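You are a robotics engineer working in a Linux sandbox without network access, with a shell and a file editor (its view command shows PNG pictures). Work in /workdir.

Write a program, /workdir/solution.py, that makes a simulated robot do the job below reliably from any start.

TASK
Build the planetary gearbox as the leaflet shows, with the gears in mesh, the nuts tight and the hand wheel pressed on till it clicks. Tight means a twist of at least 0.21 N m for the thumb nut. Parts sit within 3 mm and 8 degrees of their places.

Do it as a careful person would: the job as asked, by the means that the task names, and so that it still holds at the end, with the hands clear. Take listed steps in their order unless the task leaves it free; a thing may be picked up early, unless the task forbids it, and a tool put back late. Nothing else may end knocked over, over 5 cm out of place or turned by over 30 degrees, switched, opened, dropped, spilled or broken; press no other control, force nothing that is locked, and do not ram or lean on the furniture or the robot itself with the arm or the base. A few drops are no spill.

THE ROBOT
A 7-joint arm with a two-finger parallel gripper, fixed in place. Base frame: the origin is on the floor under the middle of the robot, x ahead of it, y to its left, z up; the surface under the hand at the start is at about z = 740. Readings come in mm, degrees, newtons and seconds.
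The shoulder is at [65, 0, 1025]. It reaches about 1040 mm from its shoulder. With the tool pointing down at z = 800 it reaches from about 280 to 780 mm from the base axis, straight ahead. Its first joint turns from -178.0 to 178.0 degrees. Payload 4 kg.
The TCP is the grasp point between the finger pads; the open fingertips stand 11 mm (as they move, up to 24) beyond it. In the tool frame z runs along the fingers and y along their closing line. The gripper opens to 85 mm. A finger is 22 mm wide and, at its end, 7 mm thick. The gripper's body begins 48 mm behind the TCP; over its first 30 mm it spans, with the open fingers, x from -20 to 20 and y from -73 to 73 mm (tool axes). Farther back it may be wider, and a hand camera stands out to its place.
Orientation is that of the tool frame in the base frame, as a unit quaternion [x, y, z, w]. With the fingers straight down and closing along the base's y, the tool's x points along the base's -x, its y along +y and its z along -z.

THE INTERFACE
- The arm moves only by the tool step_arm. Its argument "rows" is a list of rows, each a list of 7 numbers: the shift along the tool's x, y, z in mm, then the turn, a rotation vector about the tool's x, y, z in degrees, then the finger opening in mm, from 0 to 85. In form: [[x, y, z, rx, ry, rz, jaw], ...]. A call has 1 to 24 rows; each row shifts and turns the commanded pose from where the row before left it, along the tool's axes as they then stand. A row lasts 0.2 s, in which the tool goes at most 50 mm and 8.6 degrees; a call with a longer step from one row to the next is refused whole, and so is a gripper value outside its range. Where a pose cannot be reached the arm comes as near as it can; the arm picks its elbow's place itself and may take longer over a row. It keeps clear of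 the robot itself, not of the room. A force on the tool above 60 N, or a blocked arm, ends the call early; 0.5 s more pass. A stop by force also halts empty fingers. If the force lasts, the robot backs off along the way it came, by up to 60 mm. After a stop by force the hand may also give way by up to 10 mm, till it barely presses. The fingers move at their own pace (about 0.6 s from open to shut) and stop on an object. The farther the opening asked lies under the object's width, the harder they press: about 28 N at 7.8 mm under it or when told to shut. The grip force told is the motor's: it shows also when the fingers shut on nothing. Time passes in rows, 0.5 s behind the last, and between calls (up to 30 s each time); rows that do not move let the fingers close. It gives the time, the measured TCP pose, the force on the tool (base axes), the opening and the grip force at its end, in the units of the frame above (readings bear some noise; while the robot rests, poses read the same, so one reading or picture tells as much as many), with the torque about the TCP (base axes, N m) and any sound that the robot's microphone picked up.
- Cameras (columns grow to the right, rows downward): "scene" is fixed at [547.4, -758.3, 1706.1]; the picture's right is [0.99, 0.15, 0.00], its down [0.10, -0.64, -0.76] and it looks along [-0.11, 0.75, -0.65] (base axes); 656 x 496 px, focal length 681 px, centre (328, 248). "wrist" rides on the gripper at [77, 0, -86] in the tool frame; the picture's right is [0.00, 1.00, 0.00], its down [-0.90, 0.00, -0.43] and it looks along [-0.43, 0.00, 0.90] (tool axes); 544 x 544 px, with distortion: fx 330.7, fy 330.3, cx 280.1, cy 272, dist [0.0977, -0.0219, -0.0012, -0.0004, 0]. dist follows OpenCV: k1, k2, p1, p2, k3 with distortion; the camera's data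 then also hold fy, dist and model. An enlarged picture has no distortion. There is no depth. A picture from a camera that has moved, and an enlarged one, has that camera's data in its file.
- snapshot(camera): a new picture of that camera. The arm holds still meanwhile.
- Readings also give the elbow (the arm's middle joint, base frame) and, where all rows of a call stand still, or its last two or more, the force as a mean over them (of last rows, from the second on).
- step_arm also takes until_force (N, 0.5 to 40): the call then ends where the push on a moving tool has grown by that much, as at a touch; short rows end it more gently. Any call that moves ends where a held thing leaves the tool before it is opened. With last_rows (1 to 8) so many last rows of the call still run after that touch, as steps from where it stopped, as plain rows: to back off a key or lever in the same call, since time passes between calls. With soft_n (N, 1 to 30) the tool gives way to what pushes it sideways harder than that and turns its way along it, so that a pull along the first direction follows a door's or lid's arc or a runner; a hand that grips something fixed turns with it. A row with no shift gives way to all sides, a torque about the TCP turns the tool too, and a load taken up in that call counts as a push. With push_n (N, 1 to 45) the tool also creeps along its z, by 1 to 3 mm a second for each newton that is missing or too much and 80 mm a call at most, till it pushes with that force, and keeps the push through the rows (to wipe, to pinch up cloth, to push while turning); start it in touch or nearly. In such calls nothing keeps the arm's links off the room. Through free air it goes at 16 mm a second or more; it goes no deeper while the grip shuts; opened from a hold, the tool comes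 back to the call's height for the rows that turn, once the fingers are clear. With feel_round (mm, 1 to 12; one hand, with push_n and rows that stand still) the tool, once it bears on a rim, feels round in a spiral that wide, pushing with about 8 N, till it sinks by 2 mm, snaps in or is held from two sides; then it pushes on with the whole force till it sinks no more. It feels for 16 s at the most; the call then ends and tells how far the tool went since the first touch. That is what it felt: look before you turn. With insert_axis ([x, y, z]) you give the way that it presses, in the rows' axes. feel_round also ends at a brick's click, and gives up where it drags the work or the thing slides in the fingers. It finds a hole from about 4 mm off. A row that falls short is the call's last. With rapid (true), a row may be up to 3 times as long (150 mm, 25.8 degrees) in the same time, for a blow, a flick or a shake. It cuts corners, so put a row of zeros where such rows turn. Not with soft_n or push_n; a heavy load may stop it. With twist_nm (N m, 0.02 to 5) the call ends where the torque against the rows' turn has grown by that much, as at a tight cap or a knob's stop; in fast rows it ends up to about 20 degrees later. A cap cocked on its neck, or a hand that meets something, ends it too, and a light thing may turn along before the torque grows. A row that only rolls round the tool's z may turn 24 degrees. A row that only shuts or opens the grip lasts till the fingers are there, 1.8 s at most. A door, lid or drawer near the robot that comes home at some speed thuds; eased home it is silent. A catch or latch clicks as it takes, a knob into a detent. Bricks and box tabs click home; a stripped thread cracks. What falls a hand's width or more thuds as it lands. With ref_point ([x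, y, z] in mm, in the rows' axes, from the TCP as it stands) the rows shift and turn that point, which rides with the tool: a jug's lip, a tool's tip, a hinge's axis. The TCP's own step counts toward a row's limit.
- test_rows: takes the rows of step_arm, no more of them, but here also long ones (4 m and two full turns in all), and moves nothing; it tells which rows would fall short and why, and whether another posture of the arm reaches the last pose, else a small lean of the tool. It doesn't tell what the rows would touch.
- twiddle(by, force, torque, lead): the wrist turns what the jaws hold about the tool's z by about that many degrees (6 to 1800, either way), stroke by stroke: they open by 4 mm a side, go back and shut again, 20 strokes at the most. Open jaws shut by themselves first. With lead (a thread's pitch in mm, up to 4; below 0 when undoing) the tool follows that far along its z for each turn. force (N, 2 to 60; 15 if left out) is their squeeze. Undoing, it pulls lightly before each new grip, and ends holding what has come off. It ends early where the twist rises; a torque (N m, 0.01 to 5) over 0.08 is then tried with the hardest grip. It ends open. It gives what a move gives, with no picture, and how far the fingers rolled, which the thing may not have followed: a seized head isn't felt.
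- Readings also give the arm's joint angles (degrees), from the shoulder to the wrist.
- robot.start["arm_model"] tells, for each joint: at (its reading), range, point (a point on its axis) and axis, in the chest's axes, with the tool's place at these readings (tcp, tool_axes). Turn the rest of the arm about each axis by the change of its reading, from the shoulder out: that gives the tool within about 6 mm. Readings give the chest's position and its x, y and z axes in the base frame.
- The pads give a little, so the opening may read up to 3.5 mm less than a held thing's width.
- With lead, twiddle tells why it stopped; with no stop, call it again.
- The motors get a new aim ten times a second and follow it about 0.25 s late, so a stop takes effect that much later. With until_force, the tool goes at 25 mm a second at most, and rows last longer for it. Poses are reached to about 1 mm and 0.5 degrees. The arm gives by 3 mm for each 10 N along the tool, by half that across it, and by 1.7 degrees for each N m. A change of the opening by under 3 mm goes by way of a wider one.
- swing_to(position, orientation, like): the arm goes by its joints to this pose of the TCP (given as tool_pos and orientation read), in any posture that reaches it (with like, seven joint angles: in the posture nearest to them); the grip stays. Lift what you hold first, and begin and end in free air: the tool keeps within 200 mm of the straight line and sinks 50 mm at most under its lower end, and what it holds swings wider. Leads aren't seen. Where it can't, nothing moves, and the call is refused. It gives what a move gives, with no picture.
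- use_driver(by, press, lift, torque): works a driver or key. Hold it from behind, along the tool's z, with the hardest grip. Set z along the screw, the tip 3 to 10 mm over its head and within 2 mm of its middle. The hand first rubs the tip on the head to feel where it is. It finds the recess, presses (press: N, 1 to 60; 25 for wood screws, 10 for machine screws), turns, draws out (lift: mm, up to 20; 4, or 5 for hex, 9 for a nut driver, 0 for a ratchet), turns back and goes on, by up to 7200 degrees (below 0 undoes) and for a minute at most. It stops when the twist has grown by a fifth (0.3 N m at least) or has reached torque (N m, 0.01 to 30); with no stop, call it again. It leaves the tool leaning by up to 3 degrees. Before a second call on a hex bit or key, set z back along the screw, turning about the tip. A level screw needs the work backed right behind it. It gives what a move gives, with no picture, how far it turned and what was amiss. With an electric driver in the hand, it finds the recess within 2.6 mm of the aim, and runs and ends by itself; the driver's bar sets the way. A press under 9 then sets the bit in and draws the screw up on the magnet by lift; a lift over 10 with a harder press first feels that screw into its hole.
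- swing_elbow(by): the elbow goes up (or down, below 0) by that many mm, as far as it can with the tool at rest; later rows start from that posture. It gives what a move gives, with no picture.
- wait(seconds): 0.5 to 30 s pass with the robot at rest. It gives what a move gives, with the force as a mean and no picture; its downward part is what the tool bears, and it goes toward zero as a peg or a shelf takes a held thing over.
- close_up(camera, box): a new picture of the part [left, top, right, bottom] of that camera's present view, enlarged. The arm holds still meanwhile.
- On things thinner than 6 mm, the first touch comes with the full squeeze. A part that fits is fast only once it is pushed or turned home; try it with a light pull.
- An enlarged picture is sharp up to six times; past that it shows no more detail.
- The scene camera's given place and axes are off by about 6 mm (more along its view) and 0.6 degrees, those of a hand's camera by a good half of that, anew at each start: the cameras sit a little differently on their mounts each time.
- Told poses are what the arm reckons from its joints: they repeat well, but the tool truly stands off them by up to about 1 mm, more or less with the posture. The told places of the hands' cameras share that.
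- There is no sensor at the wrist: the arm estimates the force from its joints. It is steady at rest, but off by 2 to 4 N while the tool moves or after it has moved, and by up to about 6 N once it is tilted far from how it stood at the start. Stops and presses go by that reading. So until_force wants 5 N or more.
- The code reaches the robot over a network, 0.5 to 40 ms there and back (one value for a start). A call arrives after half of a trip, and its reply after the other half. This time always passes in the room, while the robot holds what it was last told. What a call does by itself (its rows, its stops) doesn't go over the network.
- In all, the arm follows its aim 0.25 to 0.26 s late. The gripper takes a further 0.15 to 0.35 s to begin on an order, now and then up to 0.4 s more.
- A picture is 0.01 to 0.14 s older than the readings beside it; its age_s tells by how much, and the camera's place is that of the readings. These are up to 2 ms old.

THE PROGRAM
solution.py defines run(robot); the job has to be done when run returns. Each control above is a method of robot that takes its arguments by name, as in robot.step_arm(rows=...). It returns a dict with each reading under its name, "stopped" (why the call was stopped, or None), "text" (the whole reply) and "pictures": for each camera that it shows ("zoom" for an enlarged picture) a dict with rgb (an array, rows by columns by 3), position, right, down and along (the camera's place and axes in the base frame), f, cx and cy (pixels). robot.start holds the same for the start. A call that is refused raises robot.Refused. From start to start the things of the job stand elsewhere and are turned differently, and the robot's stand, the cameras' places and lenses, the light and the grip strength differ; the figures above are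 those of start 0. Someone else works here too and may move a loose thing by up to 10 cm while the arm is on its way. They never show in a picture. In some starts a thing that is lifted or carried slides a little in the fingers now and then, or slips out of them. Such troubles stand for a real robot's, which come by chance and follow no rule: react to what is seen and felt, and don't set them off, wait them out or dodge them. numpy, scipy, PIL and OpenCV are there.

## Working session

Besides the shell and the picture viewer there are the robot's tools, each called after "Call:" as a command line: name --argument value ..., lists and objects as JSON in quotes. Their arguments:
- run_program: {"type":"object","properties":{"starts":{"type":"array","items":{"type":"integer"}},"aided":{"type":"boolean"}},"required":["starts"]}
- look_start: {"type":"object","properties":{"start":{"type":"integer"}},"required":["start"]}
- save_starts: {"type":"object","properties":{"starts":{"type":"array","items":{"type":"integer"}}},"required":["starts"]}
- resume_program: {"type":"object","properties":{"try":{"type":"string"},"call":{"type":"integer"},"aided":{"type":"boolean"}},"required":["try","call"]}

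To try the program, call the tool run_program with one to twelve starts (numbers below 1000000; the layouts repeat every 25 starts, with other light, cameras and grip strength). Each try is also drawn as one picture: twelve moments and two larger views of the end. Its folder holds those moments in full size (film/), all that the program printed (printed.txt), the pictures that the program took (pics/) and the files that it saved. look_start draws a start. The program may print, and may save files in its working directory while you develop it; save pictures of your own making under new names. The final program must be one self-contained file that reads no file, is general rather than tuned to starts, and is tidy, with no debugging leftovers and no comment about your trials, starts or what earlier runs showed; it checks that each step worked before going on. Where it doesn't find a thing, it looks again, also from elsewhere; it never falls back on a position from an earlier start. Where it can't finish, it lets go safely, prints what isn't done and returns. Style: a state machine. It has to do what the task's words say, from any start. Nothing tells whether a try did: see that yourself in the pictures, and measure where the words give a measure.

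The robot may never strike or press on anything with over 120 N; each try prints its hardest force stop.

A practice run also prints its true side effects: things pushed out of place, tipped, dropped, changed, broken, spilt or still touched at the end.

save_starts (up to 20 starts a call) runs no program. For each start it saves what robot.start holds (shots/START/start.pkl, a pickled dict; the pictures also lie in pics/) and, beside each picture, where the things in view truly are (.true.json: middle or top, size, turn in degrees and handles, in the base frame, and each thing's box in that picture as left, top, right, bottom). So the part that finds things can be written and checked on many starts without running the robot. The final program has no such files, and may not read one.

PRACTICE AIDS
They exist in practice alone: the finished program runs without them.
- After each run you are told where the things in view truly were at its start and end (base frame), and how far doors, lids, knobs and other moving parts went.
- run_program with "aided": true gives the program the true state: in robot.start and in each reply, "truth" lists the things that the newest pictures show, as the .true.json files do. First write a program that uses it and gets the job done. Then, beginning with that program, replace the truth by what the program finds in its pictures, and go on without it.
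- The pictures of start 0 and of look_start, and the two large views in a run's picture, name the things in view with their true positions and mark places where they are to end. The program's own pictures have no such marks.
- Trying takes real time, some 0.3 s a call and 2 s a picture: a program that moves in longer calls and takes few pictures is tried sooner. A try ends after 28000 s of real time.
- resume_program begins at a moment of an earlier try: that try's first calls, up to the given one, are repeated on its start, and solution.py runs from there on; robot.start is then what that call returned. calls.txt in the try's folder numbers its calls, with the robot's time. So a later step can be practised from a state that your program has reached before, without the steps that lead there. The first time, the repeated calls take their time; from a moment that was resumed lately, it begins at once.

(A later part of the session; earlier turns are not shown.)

```bash
cd /workdir && cat src/50_find.py src/55_hunt.py
```

```text
# ---------------------------------------------------------------- finding things


def tints(view):
    """Per pixel: log red over green, log green over blue, log green."""
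    logs = np.log(cv2.GaussianBlur(view.rgb.astype(np.float32), (0, 0), 0.8) + 6)
    return np.dstack([logs[..., 0] - logs[..., 1], logs[..., 1] - logs[..., 2], logs[..., 1]])


def table_tint(views):
    """The wooden table's tint, against which colours are told apart under any light."""
    pixels = np.concatenate([tints(view)[::4, ::4].reshape(-1, 3) for view in views])
    pixels = pixels[pixels[:, 2] > np.percentile(pixels[:, 2], 90) - 0.8]
    return np.median(pixels[np.abs(pixels[:, 1] - np.percentile(pixels[:, 1], 85)) < 0.08], axis=0)


def paints(view, tint):
    """A mask for each colour."""
    red, yellow, light = np.moveaxis(tints(view) - tint, 2, 0)
    wood = (np.abs(red) < 0.09) & (yellow > -0.13) & (yellow < 0.2) & (light > -1.2)
    return {"wood": wood, "grey": (np.abs(red + 0.12) < 0.15) & (yellow < -0.13) & (yellow > -0.55),
            "red": (red > 0.45) & (yellow < 0.22), "orange": (red > 0.36) & (yellow > 0) & (yellow < 2.2 * red),
            "gold": (yellow > 0.25) & (red > -0.08) & (red < 0.36), "green": (red < -0.3) & (yellow > -0.2),
            "blue": (red < -0.2) & (yellow <= -0.55)}


class Thing:
    """A part at a pose."""

    def __init__(self, part, T, quality=1.0):
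        self.part, self.T, self.quality = part, T, quality

    def body(self):
        return self.part.shape, self.T

    def middle(self):
        return apply(self.T, self.part.shape.middle)

    def points(self):
        return apply(self.T, self.part.shape.skin)

    def standing(self):
        """Whether it stands upright on the table."""
        return tilt_of(self.T) < 4 and self.T[2, 3] < TABLE + 2.5


def blobs(view, mask, area):
    """Table position and size of each of the mask's patches whose size in square mm is within the range."""
    _, _, stats, centres = cv2.connectedComponentsWithStats(mask.astype(np.uint8))
    for count, centre in zip(stats[1:, cv2.CC_STAT_AREA], centres[1:]):
        if count > 12:
            spot = view.ground(centre, TABLE + 12)[0]
            sight = unit(spot - view.T[:3, 3])
            size = count * (sight @ view.T[:3, 2]) / view.pixels_per_mm(spot) ** 2
            if area[0] < size < area[1] and sight[2] < -0.6:
                yield spot, size


def recognise(view, part, spot):
    """The part fitted to what the picture shows near a spot on the table."""
    shape, blur = part.shape, max(0.7, 1.2 / view.pixels_per_mm(spot))
    turn = math.degrees(2.5 * blur / shape.radius)
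    candidates = [pose(*spot[:2], TABLE, yaw) for yaw in np.arange(0, shape.period or 1, turn)]
    T, _ = search(view, shape, candidates, 6 + shape.radius / 7, blur)
    return Thing(part, *refine([view], shape, T, reaches=(2 * blur, blur, 0.4)))


def silhouette(view, shape, T):
    mask = np.zeros(view.size[::-1], np.uint8)
    for outline, z0, z1 in shape.prisms:
        low, high = (np.clip(view.project(apply(T, np.c_[outline, np.full(len(outline), z)])), -4000, 4000)
                     for z in (z0, z1))
        walls = np.stack([low, np.roll(low, 1, 0), np.roll(high, 1, 0), high], 1)
        for polygon in (low, high, *walls):
            cv2.fillPoly(mask, [np.round(polygon * 8).astype(np.int32)], 1, shift=3)
    return mask > 0


def grown(mask, pixels):
    """The mask grown by so many pixels, or shrunk if that is below 0."""
    if pixels < 0:
        return ~grown(~mask, -pixels)
    return cv2.distanceTransform((~mask).astype(np.uint8), cv2.DIST_L2, 5) <= pixels


def covered(view, bodies, margin):
    """Mask of what the hand and the (shape, pose) bodies cover in a picture, grown by a margin in pixels."""
    return grown(np.any([silhouette(view, *body) for body in itertools.chain(bodies, view.blockers)], axis=0), margin)


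def spot_things(view, masks, fixtures):
    """The loose parts that a picture shows upright; fixtures are (shape, pose) of what is not loose."""
    taken, things = covered(view, fixtures, 3), []
    for part in PARTS:
        for spot, size in blobs(view, masks[part.paint] & ~taken, part.area):
            if not view.unblocked(np.c_[circle(0.7 * part.shape.radius, spot[:2]), np.full(72, spot[2])]).all():
                continue
            rivals = [rival for rival in PARTS if rival.paint == part.paint and rival.area[0] < size < rival.area[1]]
            thing = max((recognise(view, rival, spot) for rival in rivals), key=lambda thing: thing.quality)
            body = silhouette(view, *thing.body())
            border = grown(body, 6) & ~grown(body, 3) & ~taken
            if thing.quality > 0.25 and border.any() and masks[part.paint][border].mean() < 0.08:
                things.append(thing)
                taken |= grown(body, 3) & ~masks["wood"]
    return things


class Plan:
    """The survey pictures laid together as a plan of the table."""

    CELL = 4.0

    def __init__(self, views, tint, middle):
        ticks = np.arange(-800, 800, self.CELL)
        self.origin = middle[:2] + ticks[0]
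        cells = np.dstack(np.meshgrid(middle[0] + ticks, middle[1] + ticks, TABLE + 5)).reshape(-1, 3)
        steepest, colours = np.full(len(cells), 0.6), np.zeros((len(cells), 2), bool)
        for view in views:
            steep = unit(view.T[:3, 3] - cells)[:, 2]
            better = steep > steepest
            better[better] = view.unblocked(cells[better])
            column, row = np.round(view.project(cells[better])).astype(int).T
            masks = paints(view, tint)
            colours[better] = np.c_[masks["wood"][row, column], masks["grey"][row, column]]
            steepest[better] = steep[better]
        self.wood, self.grey, self.seen = (m.reshape(len(ticks), -1) for m in (*colours.T, steepest > 0.6))
        tops = self.patches(grown(grown(self.wood, -3), 3))
        self.table = cv2.convexHull(np.concatenate(tops[:1] or [np.zeros((3, 2), np.float32)]))

    def patches(self, mask):
        """Outlines of the mask's patches in base coordinates, the largest first."""
        contours, _ = cv2.findContours(mask.astype(np.uint8), cv2.RETR_EXTERNAL, cv2.CHAIN_APPROX_SIMPLE)
        outlines = [(contour[:, 0] * self.CELL + self.origin).astype(np.float32) for contour in contours]
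        return sorted(outlines, key=cv2.contourArea, reverse=True)

    def inside(self, position):
        """How far a position lies inside the table's edge."""
        return cv2.pointPolygonTest(self.table, (float(position[0]), float(position[1])), True)

    def top_in(self, view):
        """Mask of the table top in a picture, without its very edge."""
        spots = view.ground(np.dstack(np.meshgrid(*map(np.arange, view.size))), TABLE)[:, :2]
        corners = cv2.approxPolyDP(self.table, 6, True)[:, 0]
        on = np.ones(len(spots), bool)
        for corner, (x, y) in zip(corners, unit(np.roll(corners, -1, 0) - corners)):
            on &= (spots - corner) @ [-y, x] > 6
        return on.reshape(view.size[::-1])

    def bulky(self, mask):
        """Outlines of the mask's patches on the table that are too broad to be loose parts."""
        table = np.zeros(mask.shape, np.uint8)
        cv2.fillConvexPoly(table, np.round((self.table[:, 0] - self.origin) / self.CELL).astype(np.int32), 1)
        return self.patches(grown(grown(grown(mask & (table > 0), 2), -12), 10))

    def plate(self):
        """Rough pose of the base plate, up to quarter turns, or None."""
        for outline in self.bulky(self.grey):
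            middle, sides, yaw = cv2.minAreaRect(outline)
            if 180 < min(sides) and max(sides) < 235:
                return pose(*middle, TABLE, yaw)
        return None

    def leaflet(self, plate):
        """Ends of the leaflet's foot, left then right as seen from the plate, or None."""
        for outline in self.bulky(self.seen & ~self.wood):
            if cv2.pointPolygonTest(outline, tuple(map(float, plate[:2, 3])), False) >= 0:
                continue
            corners = cv2.approxPolyDP(cv2.convexHull(outline), 10, True)[:, 0].astype(float)
            sides = [(a, b) for a, b in zip(corners, np.roll(corners, -1, 0))
                     if np.linalg.det([b - a, plate[:2, 3] - a]) < 0]
            left, right = max(sides, key=lambda side: np.linalg.norm(side[1] - side[0]), default=corners[[0, 0]])
            if np.linalg.norm(right - left) > 200:
                way = unit(right - left)
                run = (outline[np.abs((outline - left) @ [-way[1], way[0]]) < 50] - left) @ way
                return left + run.min() * way, left + run.max() * way
        return None


def leaflet_board(left, right):
    """Shape and pose of the leaflet, which rises backward from its foot, and points all over it."""
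    width, length, slope = float(np.linalg.norm(right - left)) + 16, 305.0, 60.0
    shape = Shape(max(width, length))
    shape.slab([(-6, -width / 2), (length, -width / 2), (length, width / 2), (-6, width / 2)], 0, 3)
    way = right - left
    foot = pose(*(left + right) / 2, TABLE, math.degrees(math.atan2(way[0], -way[1])))
    board = foot @ twist([0, 0, 0, 0, -slope, 0])
    face = np.dstack(np.meshgrid(np.linspace(0, length, 21), np.linspace(-width / 2, width / 2, 30), 0.0))
    face = face.reshape(-1, 3)
    return shape.finish(), board, np.r_[apply(board, face), apply(foot, face * [0.65, 1, 0] + [0, 0, 4])]



# ---------------------------------------------------------------- parts in any pose


def novelty(view, others):
    """Mask of the pixels that lie off the edges of the other bodies."""
    novel = np.ones(view.size[::-1], np.uint8)
    for shape, T in others:
        width = round(0.8 * view.pixels_per_mm(T[:3, 3]))
        for pixel in np.round(view.project(apply(T, view.edges(shape, T, others)[0]))).astype(int).tolist():
            cv2.circle(novel, pixel, width, 0, cv2.FILLED)
    return novel


def clues(view, novel, paint, blur):
    """A picture's novel edges and, as a third layer, the nearness of a paint, spread over `blur` pixels."""
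    brush = cv2.getStructuringElement(cv2.MORPH_ELLIPSE, (2 * int(blur) + 1,) * 2)
    nearness = cv2.GaussianBlur(cv2.dilate(paint.astype(np.float32), brush), (0, 0), blur)
    return np.dstack([view.field(blur, novel), nearness])


def support(view, layers, shape, poses):
    """How well a close-up's clues bear out each of many poses."""
    local = (inv(view.T) @ poses).astype(np.float32)
    turns, shifts = local[:, :3, :3].transpose(0, 2, 1), local[:, None, :3, 3]
    eyes = -(shifts @ local[:, :3, :3])[:, 0] - shape.middle
    sides, which = np.unique(np.argmax(eyes @ SIDES.T, axis=1), return_inverse=True)
    sights = np.array([shape.sight(side) for side in sides])[which]
    points, tangents = sights[:, 0] @ turns + shifts, sights[:, 1] @ turns
    xy = points[..., :2] / np.maximum(points[..., 2:], 1)
    ax, ay = np.moveaxis(tangents[..., :2] - xy * tangents[..., 2:], 2, 0)
    found = sample(layers, xy * view.f + view.centre)
    edges = (found[..., 0] * (ay * ay - ax * ax) - found[..., 1] * 2 * ax * ay) / (ax * ax + ay * ay + 1e-6)
    return (np.clip(edges, -0.2, 1) + found[..., 2]).mean(1)


def overlap(shape, poses, others):
    """For each pose, the share of the shape that would be inside the table or the other bodies."""
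    points = shape.bulk @ poses[:, :3, :3].transpose(0, 2, 1) + poses[:, None, :3, 3]
    inside = [other.holds(apply(inv(T), points)) for other, T in others]
    return np.any([points[..., 2] < TABLE - 1, *inside], axis=0).mean(1)


def hunt(views, paints, shape, poses, others, blurs):
    """Climbs from many guessed poses to those that fit the close-ups and their paint masks best."""
    random, kept = np.random.default_rng(0), 240
    novels, middle = [novelty(view, others) for view in views], np.median(poses[:, :3, 3], axis=0)
    for blur in blurs:
        layers = [clues(view, novel, paint, blur * view.pixels_per_mm(middle))
                  for view, novel, paint in zip(views, novels, paints)]

        def scores(many):
            return np.concatenate([np.mean([support(*clue, shape, some) for clue in zip(views, layers)], axis=0)
                                   - overlap(shape, some, others)
                                   for some in np.array_split(many, len(many) // 2000 + 1)])

        poses, kept = poses[np.argsort(-scores(poses))[:kept]], max(kept // 2, 16)
        for spread in (1.0, 1.0, 0.7, 0.7, 0.4):
            steps = random.normal(0, spread * blur, (len(poses), 12, 6)) * np.repeat([0.7, 45 / shape.size], 3)
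            steps[:, 0] = 0
            brood = poses[:, None] @ pose(*shape.middle) @ twist(steps) @ pose(*-shape.middle)
            merit = scores(brood.reshape(-1, 4, 4)).reshape(len(poses), -1)
            poses = brood[np.arange(len(poses)), merit.argmax(1)][np.argsort(-merit.max(1))]
    return poses[:2]


def fallen_poses(views, paints, shape, spot, reach, count=60000):
    """Guesses at how a dropped part lies near a spot, each touching a place where the pictures show its paint."""
    random = np.random.default_rng(count)
    places = random.uniform([-reach, -reach, 0], [reach, reach, 100], (30000, 8, 3)) + [*spot[:2], TABLE]
    votes = sum(sample(paint, view.project(places)) for view, paint in zip(views, paints))
    weights = (30.0 ** votes).ravel().astype(float)
    places = random.choice(places.reshape(-1, 3), count, p=weights / weights.sum())
    tilts = np.abs(random.normal(0, 14, count))
    if shape.radius < 30:
        tilts = np.where(random.random(count) < 0.5, random.uniform(0, 180, count), random.choice([0, 90, 90, 180], count))
    poses = np.tile(np.eye(4), (count, 1, 1))
    spins = random.uniform(0, 360, (2, count))
    poses[:, :3, :3] = Rotation.from_euler("zyz", np.c_[spins[0], tilts, spins[1]], degrees=True).as_matrix()
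    poses[:, :3, 3] = places - (poses[:, :3, :3] @ random.choice(shape.skin, count)[..., None])[..., 0]
    return poses


def find_fallen(views, paints, part, spot, reach, others):
    """The part in whatever pose fits best near a spot, from close-ups taken on several sides."""
    shape = part.shape
    guesses = fallen_poses(views, paints, shape, spot, reach)
    poses = hunt(views, paints, shape, guesses, others, np.geomspace(1.8 + shape.size / 30, 0.5, 5))
    things = [Thing(part, *refine(views, shape, T, (3, 3, 3, 8, 8, 8), others=others))
              for T in (*poses, poses[0] @ shape.flip, poses[0] @ pose(z=4) @ shape.flip)]
    for thing in things:
        thing.quality *= overlap(shape, thing.T[None], others)[0] < 0.25
    thing = max(things, key=lambda thing: thing.quality)
    if part.reversible and tilt_of(thing.T) > 90:
        thing.T = thing.T @ shape.flip
    if not shape.period:
        thing.T = thing.T @ pose(yaw=math.degrees(math.atan2(thing.T[2, 1], thing.T[2, 0])))
    return thing


def find_held(view, paint, load):
    """The load as it now sits in the fingers, in the tool's frame; it may have slid, tipped or spun."""
    shape, pads = load.part.shape, view.tool @ pose(z=18)
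    options = dict(sigma=(2, 2, 0.6, 0.7, 0.7, 3), pivot=pads, reaches=(1.0, 0.7, 0.5, 0.3, 0.25))
    T, quality = refine([view], shape, search(view, shape, [view.tool @ load.T], 2, 0.3)[0], **options)
    if quality < 0.85 or np.linalg.norm(T[:3, 3] - (view.tool @ load.T)[:3, 3]) > 1:
        random = np.random.default_rng(0)
        slides = random.normal(0, [1.5, 0.5, 6, 1.5, 5, 1], (8000, 6)) * random.uniform(0, 1.6, (8000, 1))
        spins = random.uniform(-1, 1, (8000, 6)) * [0, 0, 0, 0, 0, 15 * (shape.radius < 30)]
        guesses = pads @ twist(slides) @ inv(pads) @ view.tool @ load.T @ twist(spins)
        for guess in hunt([view], [paint], shape, guesses, [], (0.9, 0.5, 0.3)):
            other, merit = refine([view], shape, guess, **options)
            if merit > quality + 0.08:
                T, quality = other, merit
    return Thing(load.part, inv(view.tool) @ T, quality)
```

```bash
cd /workdir && cat src/25_parts.py | head -230; cat dev/hooks.py; cat dev/x6.py; cat dev/ed.py; cat lg.sh; ls runs | tail -30
```

```text
# ---------------------------------------------------------------- the gearbox (mm; heights above the table)

TABLE = 740.0
PLATE_TOP, CARRIER_SEAT, GEAR_SEAT, STUD_TOP = 10.0, 12.3, 21.5, 81.0
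STUD_CIRCLE, PIN_CIRCLE = 74.0, 36.0
STUDS, PINS = (60, 300, 180), (0, 120, 240)
THREAD_PITCH = 1.25


def plate_shape():
    shape = Shape(104, 360, spacing=1.5)
    shape.slab(around([[99.8, 99.8]], 4), 0, PLATE_TOP - 0.2, foot=False)
    for at in around([[87, 87]], 4):
        shape.disc(5.8, PLATE_TOP, PLATE_TOP + 0.9, at, foot=False)
    for at in polar(STUD_CIRCLE, STUDS):
        shape.disc(9, PLATE_TOP, GEAR_SEAT, at)
        shape.disc(3.95, GEAR_SEAT, STUD_TOP, at, bevel=(1, 1.5), foot=False)
    shape.disc(12.2, PLATE_TOP, CARRIER_SEAT - 0.6)
    shape.disc(3.95, CARRIER_SEAT, 34, bevel=(1.2, 1.5), foot=False)
    return shape.finish()


def carrier_shape():
    shape = Shape(47, 120)
    shape.slab(star(18, 11, PIN_CIRCLE), 0, 9)
    for at in polar(PIN_CIRCLE, PINS):
        shape.disc(4, 9, 38, at, bevel=(1.5, 1.5), foot=False)
    shape.bore(4.25, 9)
    return shape.finish()


def bridge_shape():
    shape = Shape(85, 120, spacing=1.0)
    shape.slab(star(18, 11, STUD_CIRCLE), 0, 9)
    for at in polar(STUD_CIRCLE, PINS):
        shape.bore(4.35, 9, at)
    shape.bore(7.5, 9)
    return shape.finish()


def ring_shape():
    """Its lugs lie at 0, 120 and 240 degrees, each in line with a gap between two teeth."""
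    shape = Shape(85, 120, spacing=1.0)
    shape.slab(star(66, 11, STUD_CIRCLE), 0, 16)
    for at in polar(STUD_CIRCLE, PINS):
        shape.bore(4.3, 16, at)
    shape.paint(circle(53), 16, 0, cut=True)
    for root in around(polar(57.2, [-1.5, 1.5]), 36).reshape(36, 2, 2):
        shape.edge(root, 16, closed=False)
    return shape.finish()


def pinion():
    """Twelve teeth, one along x; their ends are pointed, so the full profile spans 3 to 13 mm."""
    shape = Shape(20.5, 30, spacing=0.6)
    flank = np.array([[14.4, 2.1], [16.5, 2.45], [18.5, 1.85], [20.45, 0.75]])
    teeth = around(np.r_[flank * (1, -1), flank[::-1]], 12)
    shape.slab(teeth, 3.1, 13.1, foot=False, top=False)
    shape.slab(circle(14.6), 0, 16.2, foot=False, top=False)
    for tooth, z in itertools.product(teeth.reshape(12, -1, 2), (3.1, 13.1)):
        shape.edge(tooth, z, closed=False)
    for tip in teeth.reshape(12, -1, 2)[:, 3:5].reshape(-1, 2):
        shape.edge([[*tip, 3.1], [*tip, 13.1]], closed=False)
    for root, z in itertools.product(around(polar(14.6, [9, 21]), 12).reshape(12, 2, 2), (0, 16.2)):
        shape.edge(root, z, closed=False)
    return shape


def planet_shape():
    shape = pinion()
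    shape.disc(11.5, 16.2, 29.8)
    shape.bore(7.33, 30, bevel=1.0)
    return shape.finish()


def sun_shape():
    shape = pinion()
    shape.disc(7, 16.2, 55.5, bevel=(1, 1), foot=False)
    shape.disc(5, 55.5, 67, bevel=(1.2, 1.2), foot=False)
    return shape.finish()


def tube_shape(radius, height, bore):
    shape = Shape(radius, spacing=0.4)
    shape.disc(radius, 0.4, height - 0.4)
    shape.bore(bore, height, bevel=0.9)
    return shape.finish()


def nut_shape():
    shape = Shape(14, spacing=0.5)
    shape.disc(7.95, 0.4, 3.9)
    shape.disc(13.65, 3.9, 13.8)
    shape.bore(4.3, 13.8, bevel=0.85)
    shape.knurl = around([[13.65, 0, 7], [13.65, 0, 11]], 72)
    return shape.finish()


def wheel_shape():
    shape = Shape(19.5, spacing=0.6)
    shape.disc(19.25, 0, 19.3, bevel=(3.05, 3.1))
    return shape.finish()


class Pinch:
    """A line on a part for the pads to bear on. It runs up the z of a frame, along whose y they close."""

    def __init__(self, T, width, length):
        self.T, self.width, self.length = T, width, length

    def tool(self, lean, depth=9.0, rise=0.0):
        """Tool pose, leaning about the closing line, with the fingertips `depth` past the line and `rise` up it."""
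        angle = math.radians(abs(lean))
        pivot = twist([0, 0, rise + depth * math.cos(angle) + 11 * math.sin(angle), 0, -lean, 0])
        return self.T @ pivot @ pose(z=fingertip(self.width) - depth) @ DOWN

    def hold(self, tool):
        """How many mm of the line lie between the pads."""
        x, _, z = apply(inv(tool) @ self.T, np.outer(np.arange(0.5, self.length), [0, 0, 1])).T
        return int(((np.abs(x) < 10.6) & (np.abs(z - fingertip(self.width) + 18) < 17.6)).sum())


def all_round(z, width, length, every=15):
    return [Pinch(pose(z=z, yaw=yaw), width, length) for yaw in range(0, 360, every)]


def end_to_end(height):
    return [Pinch(pose(z=height / 2, yaw=yaw) @ twist([0, 0, 0, side, 0, 0]) @ pose(z=-5.5), height, 12)
            for yaw in range(0, 360, 60) for side in (-90, 90)]


def across_arms(*radii):
    """On each of three arms, with the hub on the camera's side."""
    return [Pinch(pose(yaw=yaw) @ pose(radius, 0, 1.5, 180), 22, 7.5) for yaw in PINS for radius in radii]


def on_ring_wall(*teeth):
    """Over the teeth at these angles either side of each lug."""
    return [Pinch(pose(yaw=lug + way * tooth) @ pose(58.2, 0, 1.5, side), 15.5, 14)
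            for lug, way, tooth, side in itertools.product(PINS, (-1, 1), teeth, (-90, 90))]


class Part:
    """A kind of part: its look, the pinches it can be fitted by, and makeshifts for getting it out of a corner."""

    def __init__(self, name, shape, paint, area, pinches, makeshifts=(), reversible=False):
        self.name, self.shape, self.paint, self.area = name, shape, paint, area
        self.pinches, self.makeshifts, self.reversible = pinches, makeshifts, reversible


PLATE = plate_shape()
OVER_TEETH = all_round(3, 41, 10, every=30)
CARRIER = Part("planet carrier", carrier_shape(), "red", (1200, 4500), across_arms(28), across_arms(38))
BUSH = Part("planet bush", tube_shape(7, 30, 4.3), "gold", (50, 700), all_round(9, 14, 21), end_to_end(30), True)
RING = Part("ring gear", ring_shape(), "grey", (3500, 9500), on_ring_wall(25), on_ring_wall(45, 55), True)
PLANET = Part("planet gear", planet_shape(), "blue", (450, 2000), all_round(17.7, 23, 12), OVER_TEETH + end_to_end(30))
SUN = Part("sun gear", sun_shape(), "gold", (450, 1900), all_round(33, 14, 22), OVER_TEETH + all_round(19, 14, 22))
SPACER = Part("spacer", tube_shape(9, 20, 4.45), "green", (110, 750), all_round(3, 18, 17), end_to_end(20), True)
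BRIDGE = Part("bearing bridge", bridge_shape(), "grey", (3000, 8500), across_arms(29), across_arms(48), True)
NUT = Part("thumb nut", nut_shape(), "grey", (220, 1000), all_round(3, 27.5, 11), end_to_end(14))
WHEEL = Part("hand wheel", wheel_shape(), "orange", (500, 2100), all_round(3, 38.5, 13), end_to_end(19.3))
PARTS = (RING, BRIDGE, CARRIER, SUN, PLANET, WHEEL, SPACER, BUSH, NUT)

# For each turn of the carrier: how often a part goes round the hub, and how often it spins besides.
GEARING = {BUSH: (1, -1), PLANET: (1, -3), SUN: (0, 4)}


# ---------------------------------------------------------------- the hand


def fingertip(opening):
    """How far the fingertips stand beyond the TCP; the fingers swing on links."""
    return math.sqrt(57.5 ** 2 - (opening / 2 - 5.7) ** 2) - 33.0


class Hand:
    """Gripper, wrist and camera as boxes in the tool frame."""

    def __init__(self, opening):
        y, tip = opening / 2, fingertip(opening)
        finger = [(-11, 11, y, y + 7, tip - 38, tip), (-8, 8, y + 7, y + 13, tip - 40, tip - 7),
                  (-19.5, 19.5, y + 0.5, y + 16, tip - 72, tip - 37), (-14, 14, y, y + 31, tip - 58, tip - 44),
                  (-14, 14, y, y / 2 + 48, tip - 72, tip - 58)]
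        body = [(-20, 20, -73, 73, -85, -48), (-46, 46, -46, 46, -330, -78), (-66, -38, -25, 25, -135, -78)]
        camera = [(40, 100, -25, 25, -125, -68), (40, 85, -46, 46, -190, -125)]
        mirrored = [(x0, x1, -y1, -y0, z0, z1) for x0, x1, y0, y1, z0, z1 in finger]
        boxes = np.array(finger + mirrored + body + camera, float)
        self.low, self.high = boxes[:, ::2], boxes[:, 1::2]
        self.in_view = 2 * len(finger) + 1
        self.prisms = [(np.array([[x0, y0], [x1, y0], [x1, y1], [x0, y1]]), z0, z1)
                       for x0, x1, y0, y1, z0, z1 in boxes[:self.in_view]]

    def hides(self, points, eye):
        ray = (points - eye)[:, None]
        ray = np.where(np.abs(ray) < 1e-6, 1e-6, ray)
        low, high = (self.low[:self.in_view] - 0.4 - eye) / ray, (self.high[:self.in_view] + 0.4 - eye) / ray
        enter, leave = np.minimum(low, high).max(2), np.maximum(low, high).min(2)
        return ((enter < leave) & (enter < 1) & (leave > 0)).any(1)

    def clearance(self, tool, points):
        """Least distance from the hand at this pose to any of the points."""
        local = apply(inv(tool), points)
        local = local[(np.abs(local[:, :2]) < 140).all(1) & (local[:, 2] < 60), None]
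        outside = np.maximum(np.maximum(self.low - local, local - self.high), 0)
        return float(np.sqrt((outside ** 2).sum(2).min(initial=40.0 ** 2)))

    def descent(self, tool, points):
        """Least distance to any of the points as the hand comes straight down to this pose."""
        room = math.inf
        for dz in (0, 12, 28, 50, 80):
            room = room and min(room, self.clearance(raised(tool, dz), points))
        return room

    def lowest(self, tool):
        down = tool[2, :3]
        return float(tool[2, 3] + np.minimum(self.low * down, self.high * down).sum(1).min())


# ================= DEV HOOKS (not in the final program)
import pickle, time, sys, builtins
np.set_printoptions(precision=2,suppress=True,linewidth=200)
_LOG=open('dev.log','w'); _N=[0]; _J=[None]; _V=[0]; _T0=time.time()
def L(*a): builtins.print(f'[{_N[0]}]',*a,file=_LOG,flush=True)
def print(*a): builtins.print(f'[{_N[0]}]',*a); L('PRINT',*a)
class _R:
    def __init__(s,r): s.r=r; s.start=r.start; s.Refused=r.Refused
    def __getattr__(s,n):
        f=getattr(s.r,n)
        def g(**k):
            _N[0]+=1
            try: r=f(**k)
            except s.Refused as e: L('REFUSED',n,e); raise
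            if n in('snapshot','close_up'):
                s.truth=r.get('truth')
            elif n not in('wait','test_rows'):
                o={a:b for a,b in k.items() if a not in('rows','position','orientation','like')}
                known=('clock','tool_pos','orientation','wrist_force','torque','width','finger_force','joint angles','elbow','chest','joints allow')
                extra=[l for l in r['text'].split('\n') if not l.startswith(known)]
                ex=' | '.join(extra).replace("the force on the tool changed by as much as was asked; the commanded pose now lies on the row's line, as far along as the tool got",'TOUCH')
                L(' ',n if n!='step_arm' else f"mv{len(k['rows'])}",o or '',f"t={r['clock']}",r['tool_pos'],'F',r['wrist_force'],'M',r['torque'],'w',r['width'],r['finger_force'],'q',[round(x) for x in r['joint angles']],ex)
            elif n=='wait':
                extra=[l for l in r['text'].split('\n') if not l.startswith(('clock','tool_pos','orientation','wrist_force','torque','width','finger_force','joint angles','elbow','chest','joints allow'))]
                if extra: L('  wait',extra)
            return r
        return g
_view=Eye.view
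def _v(self,pic):
    v=_view(self,pic); v.n=_N[0]
    meta={k:x for k,x in pic.items() if k!='rgb'}
    pickle.dump(dict(meta=meta,png=cv2.imencode('.png',v.rgb)[1],mount=self.mount,tool=v.tool,w=self.arm.width,truth=getattr(self.robot,'truth',None)),open(f'v{v.n:04d}.pkl','wb'))
    return v
Eye.view=_v
_refine=refine
def refine(views,shape,T,sigma=LEVEL,**o):
    U,q=_refine(views,shape,T,sigma,**o); v=views[0]; fn=sys._getframe(1).f_code.co_name
    if not v.dist.any() and hasattr(v,'n') and fn not in('find_held','<listcomp>','find_fallen'):
        name=next((p.name for p in PARTS if p.shape is shape),'plate')
        L('   fit',fn,name,f'q={q:.2f}',U[:3,3],f'yaw {yaw_of(U):.2f} tilt {tilt_of(U):.2f}','d',untwist(inv(T)@U))
        with open('fits.pkl','ab') as f: pickle.dump((v.n,fn,name,T,U,q),f)
    return U,q
_h=Job.height
def _height(self):
    h=_h(self)
    if h<10 and getattr(self,'_n',0)!=_N[0]:
        self._n=_N[0]; L('   offset',(inv(self.arm.T)@self.target)[:3,3]-self.load.T[:3,3],'aim',untwist(inv(self.arm.T)@self.arm.aim)[:3])
    return h
Job.height=_height
def _dump(job):
    ids={id(p):('P',i) for i,p in enumerate(PARTS)}; ids[id(job.robot)]=('R',0)
    ids.update({id(c):('C',c.__name__) for c in globals().values() if isinstance(c,type) and c.__module__==Job.__module__})
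    def flat(o,memo):
        if id(o) in ids: return ('@',)+ids[id(o)]
        if isinstance(o,(list,tuple)): return type(o)(flat(x,memo) for x in o)
        if isinstance(o,Shape): return ('@','B',0)
        if id(type(o)) in ids:
            if id(o) not in memo:
                memo[id(o)]=d={'@cls':type(o).__name__}; d.update({k:flat(x,memo) for k,x in vars(o).items()})
                if isinstance(o,View): d.update(rgb=None,_slopes=None,_fields={})
                if isinstance(o,Arm): d.update(reply=None)
            return memo[id(o)]
        return o
    return flat(job,{})
def _load(d,robot):
    memo={}
    def up(o):
        if isinstance(o,tuple) and len(o)==3 and isinstance(o[0],str) and o[0]=='@':
            return PARTS[o[2]] if o[1]=='P' else robot if o[1]=='R' else None
        if isinstance(o,(list,tuple)): return type(o)(up(x) for x in o)
        if isinstance(o,dict) and '@cls' in o:
            if id(o) not in memo:
                memo[id(o)]=x=object.__new__(globals()[o['@cls']]); vars(x).update({k:up(y) for k,y in o.items() if k!='@cls'})
            return memo[id(o)]
        return o
    job=up(d)
    if job.bench and job.bench.boards:
        sh,B,_=leaflet_board(*job.bench.plan.leaflet(job.bench.plate)); job.bench.boards=[(sh,B)]
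    return job
STOP=lambda job,state: False
RESUME=None
def run(robot):
    import zlib
    robot=_R(robot)
    if RESUME:
        n,name,d=pickle.loads(zlib.decompress(RESUME)); job=_load(d,robot); job.arm.read(robot.r.wait(seconds=0.5)); _N[0]=n+1; state=getattr(job,name)
        for k,x in vars(Job.__new__(Job)).items(): vars(job).setdefault(k,x)
    else:
        job=Job(robot); state=job.survey
    _J[0]=job
    while state is not None:
        st=job.step
        L('STATE',state.__name__,(job.steps.index(st),st.part.name) if st else '',f'real {time.time()-_T0:.0f}')
        if state.__name__ in('choose','grasp','carry','aim','screw','press','look_round','seek','set_down'):
            open(f's{_N[0]:04d}_{state.__name__}.z','wb').write(zlib.compress(pickle.dumps((_N[0],state.__name__,_dump(job)))))
        if state.__name__=='insert': L('   load',untwist(job.load.T@pose(yaw=-yaw_of(DOWN@job.load.T))@DOWN),'target',untwist(inv(job.bench.plate@st.seat)@job.target))
        if state.__name__=='grasp' and not job.thing.standing(): L('   THING',job.thing.middle(),round(tilt_of(job.thing.T)),[(t['centre'],t['tilt']) for t in getattr(robot,'truth',None) or [] if t['name']==st.part.name])
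        if STOP(job,state): break
        prev=state; state=job.advance(state) if hasattr(job,'advance') else state()
        if prev.__name__=='take_stock' and job.bench: L('   mount',untwist(job.eye.mount),'plate',untwist(job.bench.plate),[(t.part.name,*np.round(t.T[:2,3]).astype(int).tolist(),round(t.quality,2)) for t in job.bench.loose])
        if prev.__name__=='accept': L('   seated',untwist(inv(job.bench.plate@st.seat)@job.thing.T))
    if state is None: job.finish()
_grip=Pilot.grip
def _g(self,thing):
    t=time.time(); g=_grip(self,thing)
    if g is None or not g.fits or time.time()-t>1.5: L('   grip',f'{time.time()-t:.1f}s',*(() if g is None else ('w',g.width,g.opening,'rest',g.tilt,'askew',round(tilt_of(g.tool@DOWN)),'fits',g.fits,self.arm.coordinates(thing.T@g.tool).round())))
    return g
Pilot.grip=_g
_ff=find_fallen
def find_fallen(views,paints,part,spot,reach,others):
    t=time.time(); th=_ff(views,paints,part,spot,reach,others)
    L('   FALLEN',[v.n for v in views],spot.round().tolist(),f'q={th.quality:.2f}',th.middle(),round(tilt_of(th.T)),f'{time.time()-t:.0f}s',[(t['centre'],t['tilt']) for t in getattr(_J[0].robot,'truth',None) or [] if t['name']==part.name])
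    with open('fits.pkl','ab') as f:
        for v in views: pickle.dump((v.n,'fallen',part.name,th.T,th.T,th.quality),f)
    return th
_fh=find_held
def find_held(view,paint,load):
    th=_fh(view,paint,load); L('   held',load.part.name,f'q={th.quality:.2f}',th.T[:3,3]-load.T[:3,3],untwist(th.T@inv(load.T))[3:])
    with open('fits.pkl','ab') as f: pickle.dump((view.n,'look_at_load',load.part.name,view.tool@load.T,view.tool@th.T,th.quality),f)
    return th
def _scr(self):
    arm=self.arm; r=self.robot
    def yaw():
        s=r.snapshot(camera='wrist'); return [t['yaw'] for t in s['truth'] if t['name']=='thumb nut' and math.dist(t['centre'][:2],arm.T[:2,3])<8][0]
    def roll(d,jaw=0,n=2,**o): return arm.read(r.step_arm(rows=[[0,0,0,0,0,d/n,jaw]]*n,**o))
    any(arm.screw(900,0.15) for _ in range(4)); roll(-120,41,12); roll(0)
    for goal in (-40,-48,-54,-59,-64,-69):
        roll(0); roll(yaw()-goal,0,4); D=[]
        for k in range(14):
            roll(0); roll(-7); a=roll(7)['torque'][2]; b=roll(0,31,1)['torque'][2]; D.append(a-b)
            if k==0: y0=yaw()
        L('X',goal,y0,yaw(),f'{np.mean(D):.3f} +- {np.std(D)/14**.5:.3f}')
    roll(0); roll(yaw()+40,0,4)
    for jaw in (25.5,24.5,23.5,22,0):
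        roll(-40,36,5); roll(0,jaw); w=roll(70,jaw,14); L('X stall',jaw,w['width'],w['finger_force'],yaw()); roll(0,36); roll(-30,36,4)
    for k in range(2):
        roll(0,36); roll(-72,36,9); roll(0); roll(72,0,3); L('X fast',yaw())
    roll(0,41)
    return None
Job.screw=_scr

def sub(p,a,b):
    p='/workdir/'+(p if '/' in p else 'src/'+p); s=open(p).read(); assert s.count(a)==1,(p,a,s.count(a)); open(p,'w').write(s.replace(a,b))
def between(p,a,b,new):
    p='/workdir/'+(p if '/' in p else 'src/'+p); s=open(p).read(); i=s.index(a); j=s.index(b,i); open(p,'w').write(s[:i]+new+s[j:])
#!/bin/bash
# lg.sh RUNPREFIX from to
awk -F'[][]' -v a=$2 -v b=$3 '$2>=a && $2<=b' /workdir/runs/$1*/dev.log | grep -v "wait \['mean force[^']*'\]$" | sed -E "s/ M \[[^]]*\]//; s/ t=[0-9.]*//; s/mean force: \[[^]]*\]//; s/'until_force'/uf/; s/ +/ /g" | if [ -z "$4" ]; then sed -E 's/ q \[[^]]*\]//'; else cat; fi | cut -c1-260
015_start77
015_start78
016_start100
016_start101
016_start102
016_start103
016_start104
016_start105
016_start106
016_start107
016_start108
016_start109
016_start110
016_start111
017_start111
018_start100
018_start101
018_start102
018_start103
018_start104
018_start105
018_start106
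018_start107
018_start108
018_start109
018_start110
018_start111
019_start110
020_start110
021_start110
```

```bash
cd /workdir && ./lg.sh 018_start101 440 490 | cut -c1-330; echo; ./lg.sh 018_start110 505 545 | cut -c1-330
```

```text
[440] twiddle {'by': 45, 'torque': 0.27, 'lead': 1.25} [399.9, 258.5, 832.8] F [-0.7, -0.3, -0.3] w 42.0 0.0 | fingers rolled: 45.0 | strokes: 2
[441] mv14 [400.6, 258.9, 833.1] F [0.4, -0.9, -0.6] w 42.0 0.1 
[442] twiddle {'by': 45, 'torque': 0.24, 'lead': 1.25} [400.4, 259.4, 833.1] F [-0.3, -1.3, -2.4] w 41.6 0.1 | fingers rolled: 1.0 | strokes: 2 | stopped: the twist at the wrist rose to the torque asked for
[443] mv2 [400.4, 259.3, 833.1] F [-0.3, -1.2, -2.2] w 36.4 0.0 
[444] mv4 [400.2, 259.7, 863.7] F [1.1, 0.0, -1.4] w 36.4 0.0 
[444] STATE check (15, 'thumb nut') real 1193
[445] mv1 [400.7, 259.9, 866.6] F [1.4, -0.5, -1.1] w 36.4 0.0 
[446] mv1 [386.2, 245.5, 867.0] F [0.5, 0.3, -1.0] w 84.8 0.0 
[448] fit refit thumb nut q=0.92 [399.19 258.98 806.59] yaw 25.27 tilt 0.00 d [-0.01 0.12 -0.18 0. 0. 0.15]
[448] STATE accept (15, 'thumb nut') real 1196
[448] seated [ 0.53 0.45 -0.18 0. 0. 160.27]
[448] STATE choose (15, 'thumb nut') real 1196
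[448] STATE locate (14, 'thumb nut') real 1197
[449] mv11 [523.9, 10.9, 867.0] F [0.9, 0.5, 0.5] w 84.8 0.0 
[452] fit measure thumb nut q=0.91 [559.03 12.09 740. ] yaw -1.77 tilt 0.00 d [0.07 0.09 0. 0. 0. 2.44]
[452] STATE grasp (14, 'thumb nut') real 1200
[453] mv4 [558.7, 11.4, 790.0] F [-0.4, 0.5, -0.3] w 43.6 0.0 
[455] fit measure thumb nut q=0.89 [558.95 12.19 740. ] yaw -0.89 tilt 0.00 d [-0.08 0.09 0. 0. 0. 0.89]
[456] mv1 [558.7, 11.9, 782.0] F [-0.4, 0.5, -1.0] w 43.6 0.1 
[457] mv4 {uf: 8} [558.9, 11.8, 766.5] F [-0.7, -0.5, 0.2] w 43.6 0.0 
[458] mv2 [558.9, 11.8, 766.4] F [-0.3, -0.3, 0.1] w 28.0 20.9 
[459] mv3 [559.2, 11.9, 778.9] F [0.8, 1.2, 0.3] w 28.0 20.2 
[459] STATE carry (14, 'thumb nut') real 1206
[460] mv24 [555.7, 184.3, 805.9] F [-0.1, -0.9, -1.5] w 28.0 20.6 
[461] mv16 [522.8, 293.3, 866.1] F [-0.3, -0.8, -2.1] w 28.0 20.8 
[461] STATE aim (14, 'thumb nut') real 1214
[463] held thumb nut q=0.89 [ 0.48 -0.56 -1.1 ] [ 0.68 0.01 -0.2 ]
[464] fit find_seat plate q=0.94 [452.29 312.41 739.71] yaw 44.92 tilt 0.00 d [ 0.79 -0.22 -0.56 0. 0. -0.08]
[465] mv2 [523.9, 293.4, 856.6] F [0.8, -1.0, -0.3] w 28.0 20.9 
[465] STATE insert (14, 'thumb nut') real 1219
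[465] load [ 0.48 -0.56 25.83 0.68 0.01 -0. ] target [ 0. 0. 0. 0. 0. 170.29]
[466] mv11 {uf: 9} [525.1, 293.8, 846.5] F [1.5, -0.9, -0.1] w 27.6 21.0 stopped in row 9: TOUCH
[466] STATE screw (14, 'thumb nut') real 1220
[467] twiddle {'by': 900, 'torque': 0.15, 'lead': 1.25} [523.5, 291.7, 844.5] F [0.9, -2.4, -0.5] w 42.4 0.1 | fingers rolled: 900.0 | strokes: 6
[468] mv16 [523.8, 291.6, 844.7] F [0.2, -0.4, -0.4] w 42.4 0.0 
[469] twiddle {'by': 900, 'torque': 0.15, 'lead': 1.25} [523.1, 291.9, 842.8] F [-0.8, -0.4, -0.3] w 41.6 0.0 | fingers rolled: 900.0 | strokes: 6
[470] mv22 [522.9, 291.9, 842.6] F [0.4, 0.0, -0.5] w 41.6 0.1 
[471] twiddle {'by': 900, 'torque': 0.15, 'lead': 1.25} [522.7, 290.6, 845.7] F [0.9, -1.1, -1.1] w 0.0 16.1 | fingers rolled: 97.0 | strokes: 2 | stopped: the grip shut on nothing
[472] twiddle {'by': 900, 'torque': 0.15, 'lead': 1.25} [522.8, 290.6, 845.7] F [0.5, -1.3, -1.4] w 0.0 16.2 | fingers rolled: 0.0 | strokes: 0 | stopped: the jaws are shut, and hold nothing
[473] mv2 [522.7, 290.6, 845.6] F [0.6, -1.4, -0.9] w 36.8 0.1 
[474] mv3 [523.1, 290.7, 875.2] F [1.7, -0.5, -1.9] w 36.8 0.1 
[474] STATE check (14, 'thumb nut') real 1302
[475] mv1 [523.1, 290.6, 875.2] F [1.9, -0.4, -1.9] w 36.8 0.1 
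[476] mv1 [505.9, 278.7, 875.2] F [1.1, -0.4, -0.6] w 85.2 0.0 
[478] fit refit thumb nut q=0.88 [522.78 292.62 808.81] yaw 155.34 tilt 0.00 d [-0.46 -0.51 2.6 0. 0. 0.13]
[478] PRINT thumb nut: not seen on its seat
[478] STATE look_round (14, 'thumb nut') real 1304
[479] mv5 [513.5, 285.7, 978.1] F [2.2, -0.3, -0.2] w 85.2 0.0 
[481] STATE seek (14, 'thumb nut') real 1307
[482] mv15 [535.9, 271.1, 897.8] F [-0.1, -0.4, -1.5] w 84.8 0.0 
[485] mv15 [544.2, 305.9, 898.1] F [2.2, -1.6, 1.0] w 85.2 0.1 
[488] mv15 [509.3, 313.8, 898.3] F [2.1, -0.3, -0.4] w 85.2 0.0 
[490] FALLEN [484, 487, 490] [523.0, 293.0, 770.0] q=0.69 [523.12 292.78 815.96] 0 10s [([823.0, 63.0, 747.0], 0), ([524.0, 292.0, 815.0], 0), ([400.0, 259.0, 813.0], 0)]
[490] STATE grasp (14, 'thumb nut') real 1326
[490] THING [523.12 292.78 815.96] 0 [([823.0, 63.0, 747.0], 0), ([524.0, 292.0, 815.0], 0), ([400.0, 259.0, 813.0], 0)]

[507] fit measure thumb nut q=0.87 [510.3 145.33 740. ] yaw -4.72 tilt 0.00 d [-0.03 0.07 0. 0. 0. 1.55]
[507] STATE grasp (15, 'thumb nut') real 1141
[508] mv5 [510.1, 146.1, 790.8] F [1.9, 0.1, -2.3] w 44.0 0.0 
[510] fit measure thumb nut q=0.91 [510.17 145.42 740. ] yaw -3.58 tilt 0.00 d [-0.14 0.08 0. 0. 0. 1.13]
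[511] mv1 [509.2, 145.7, 782.5] F [2.1, 0.2, -2.9] w 44.0 0.1 
[512] mv4 {uf: 8} [509.6, 145.7, 766.8] F [1.0, -0.3, -1.2] w 44.0 0.0 
[513] mv2 [509.6, 145.6, 766.9] F [-0.4, -0.6, -0.5] w 27.6 17.9 
[514] mv3 [509.6, 145.5, 779.5] F [1.1, 1.1, -2.8] w 27.6 17.1 
[514] STATE carry (15, 'thumb nut') real 1146
[515] mv16 [470.8, 329.0, 865.7] F [2.4, -0.2, -2.9] w 27.6 17.8 
[515] STATE aim (15, 'thumb nut') real 1148
[517] held thumb nut q=0.88 [ 0.44 -0.1 -0.67] [-0.63 0.48 -0.18]
[518] fit find_seat plate q=0.97 [522.8 381.1 739.95] yaw 45.04 tilt 0.00 d [-0.13 0.3 -0.08 0. 0. -0.03]
[519] mv2 [471.4, 327.8, 857.3] F [2.8, -0.6, -1.4] w 27.6 17.9 
[519] STATE insert (15, 'thumb nut') real 1152
[519] load [ 0.44 -0.1 26.27 -0.62 0.48 -0. ] target [ 0. 0. 0. 0. 0. 120.2]
[520] mv11 {uf: 9} [470.7, 328.3, 840.1] F [0.5, -0.7, -1.3] w 27.2 17.1 stopped in row 11: TOUCH
[520] offset [-0.12 0.01 7.38] aim [-0.02 0.01 0. ]
[520] STATE screw (15, 'thumb nut') real 1154
[521] twiddle {'by': 900, 'torque': 0.15, 'lead': 1.25} [471.7, 329.1, 838.4] F [2.0, 0.0, -2.2] w 41.6 0.1 | fingers rolled: 900.0 | strokes: 6
[522] mv24 [471.3, 329.0, 838.2] F [2.4, -0.5, -0.8] w 41.6 0.1 
[523] mv4 [470.8, 329.0, 838.7] F [0.5, -0.4, -0.7] w 41.6 0.0 
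[524] twiddle {'by': 900, 'torque': 0.15, 'lead': 1.25} [471.5, 328.9, 836.8] F [2.6, -0.1, 0.4] w 42.8 0.0 | fingers rolled: 900.0 | strokes: 6
[525] mv24 [471.9, 329.6, 836.5] F [0.5, -0.6, -1.3] w 42.8 0.0 
[526] twiddle {'by': 900, 'torque': 0.15, 'lead': 1.25} [471.6, 328.7, 836.1] F [1.0, 2.6, -2.1] w 42.4 0.2 | fingers rolled: 376.0 | strokes: 4 | stopped: the twist at the wrist rose to the torque asked for
[527] mv14 [471.4, 328.3, 834.2] F [1.7, -1.0, -0.9] w 42.4 0.2 
[528] twiddle {'by': 45, 'torque': 0.31, 'lead': 1.25} [471.7, 328.7, 834.2] F [0.2, -1.0, -2.2] w 41.6 0.1 | fingers rolled: 45.0 | strokes: 1
[529] twiddle {'by': 45, 'torque': 0.27, 'lead': 1.25} [472.0, 328.1, 834.2] F [1.8, 0.4, -1.1] w 42.0 0.0 | fingers rolled: 45.0 | strokes: 2
[530] mv12 [472.2, 327.6, 833.8] F [1.6, -0.9, -0.6] w 42.0 0.1 
[531] twiddle {'by': 45, 'torque': 0.24, 'lead': 1.25} [471.5, 328.8, 834.5] F [0.5, 1.2, -0.5] w 42.4 0.1 | fingers rolled: 45.0 | strokes: 2
[532] twiddle {'by': 45, 'torque': 0.22, 'lead': 1.25} [471.3, 328.9, 834.6] F [1.6, -0.6, 0.1] w 41.6 0.1 | fingers rolled: 2.0 | strokes: 2 | stopped: the twist at the wrist rose to the torque asked for
[533] mv2 [471.3, 328.9, 834.6] F [1.7, -1.1, -0.8] w 36.4 0.1 
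[534] mv3 [471.1, 328.9, 864.7] F [2.4, 0.5, -1.1] w 36.4 0.0 
[534] STATE check (15, 'thumb nut') real 1304
[535] mv1 [471.7, 329.6, 867.7] F [1.6, 0.7, -3.3] w 36.4 0.0 
[536] mv1 [451.3, 328.6, 867.4] F [1.0, -1.0, -0.1] w 85.2 0.1 
[538] fit refit thumb nut q=0.90 [470.43 328.91 806.69] yaw -14.58 tilt 0.00 d [-0.12 0.15 0.23 0. 0. 0.18]
[538] STATE accept (15, 'thumb nut') real 1306
[538] seated [ -0.07 -0.18 0.23 0. 0. 120.37]
[538] STATE choose (15, 'thumb nut') real 1306
[538] STATE locate (14, 'thumb nut') real 1307
[539] mv12 [729.8, 46.7, 868.7] F [1.8, 1.1, -1.6] w 85.2 0.0 
[542] fit measure thumb nut q=0.93 [765.64 49.23 740. ] yaw -6.13 tilt 0.00 d [0.07 0.03 0. 0. 0. 0.85]
[542] STATE grasp (14, 'thumb nut') real 1310
[543] mv4 [765.2, 49.0, 790.1] F [1.2, 0.8, -1.9] w 43.2 0.1 
[545] fit measure thumb nut q=0.91 [765.06 49.25 740. ] yaw -4.53 tilt 0.00 d [-0.17 -0.01 0. 0. 0. 1.6 ]
```

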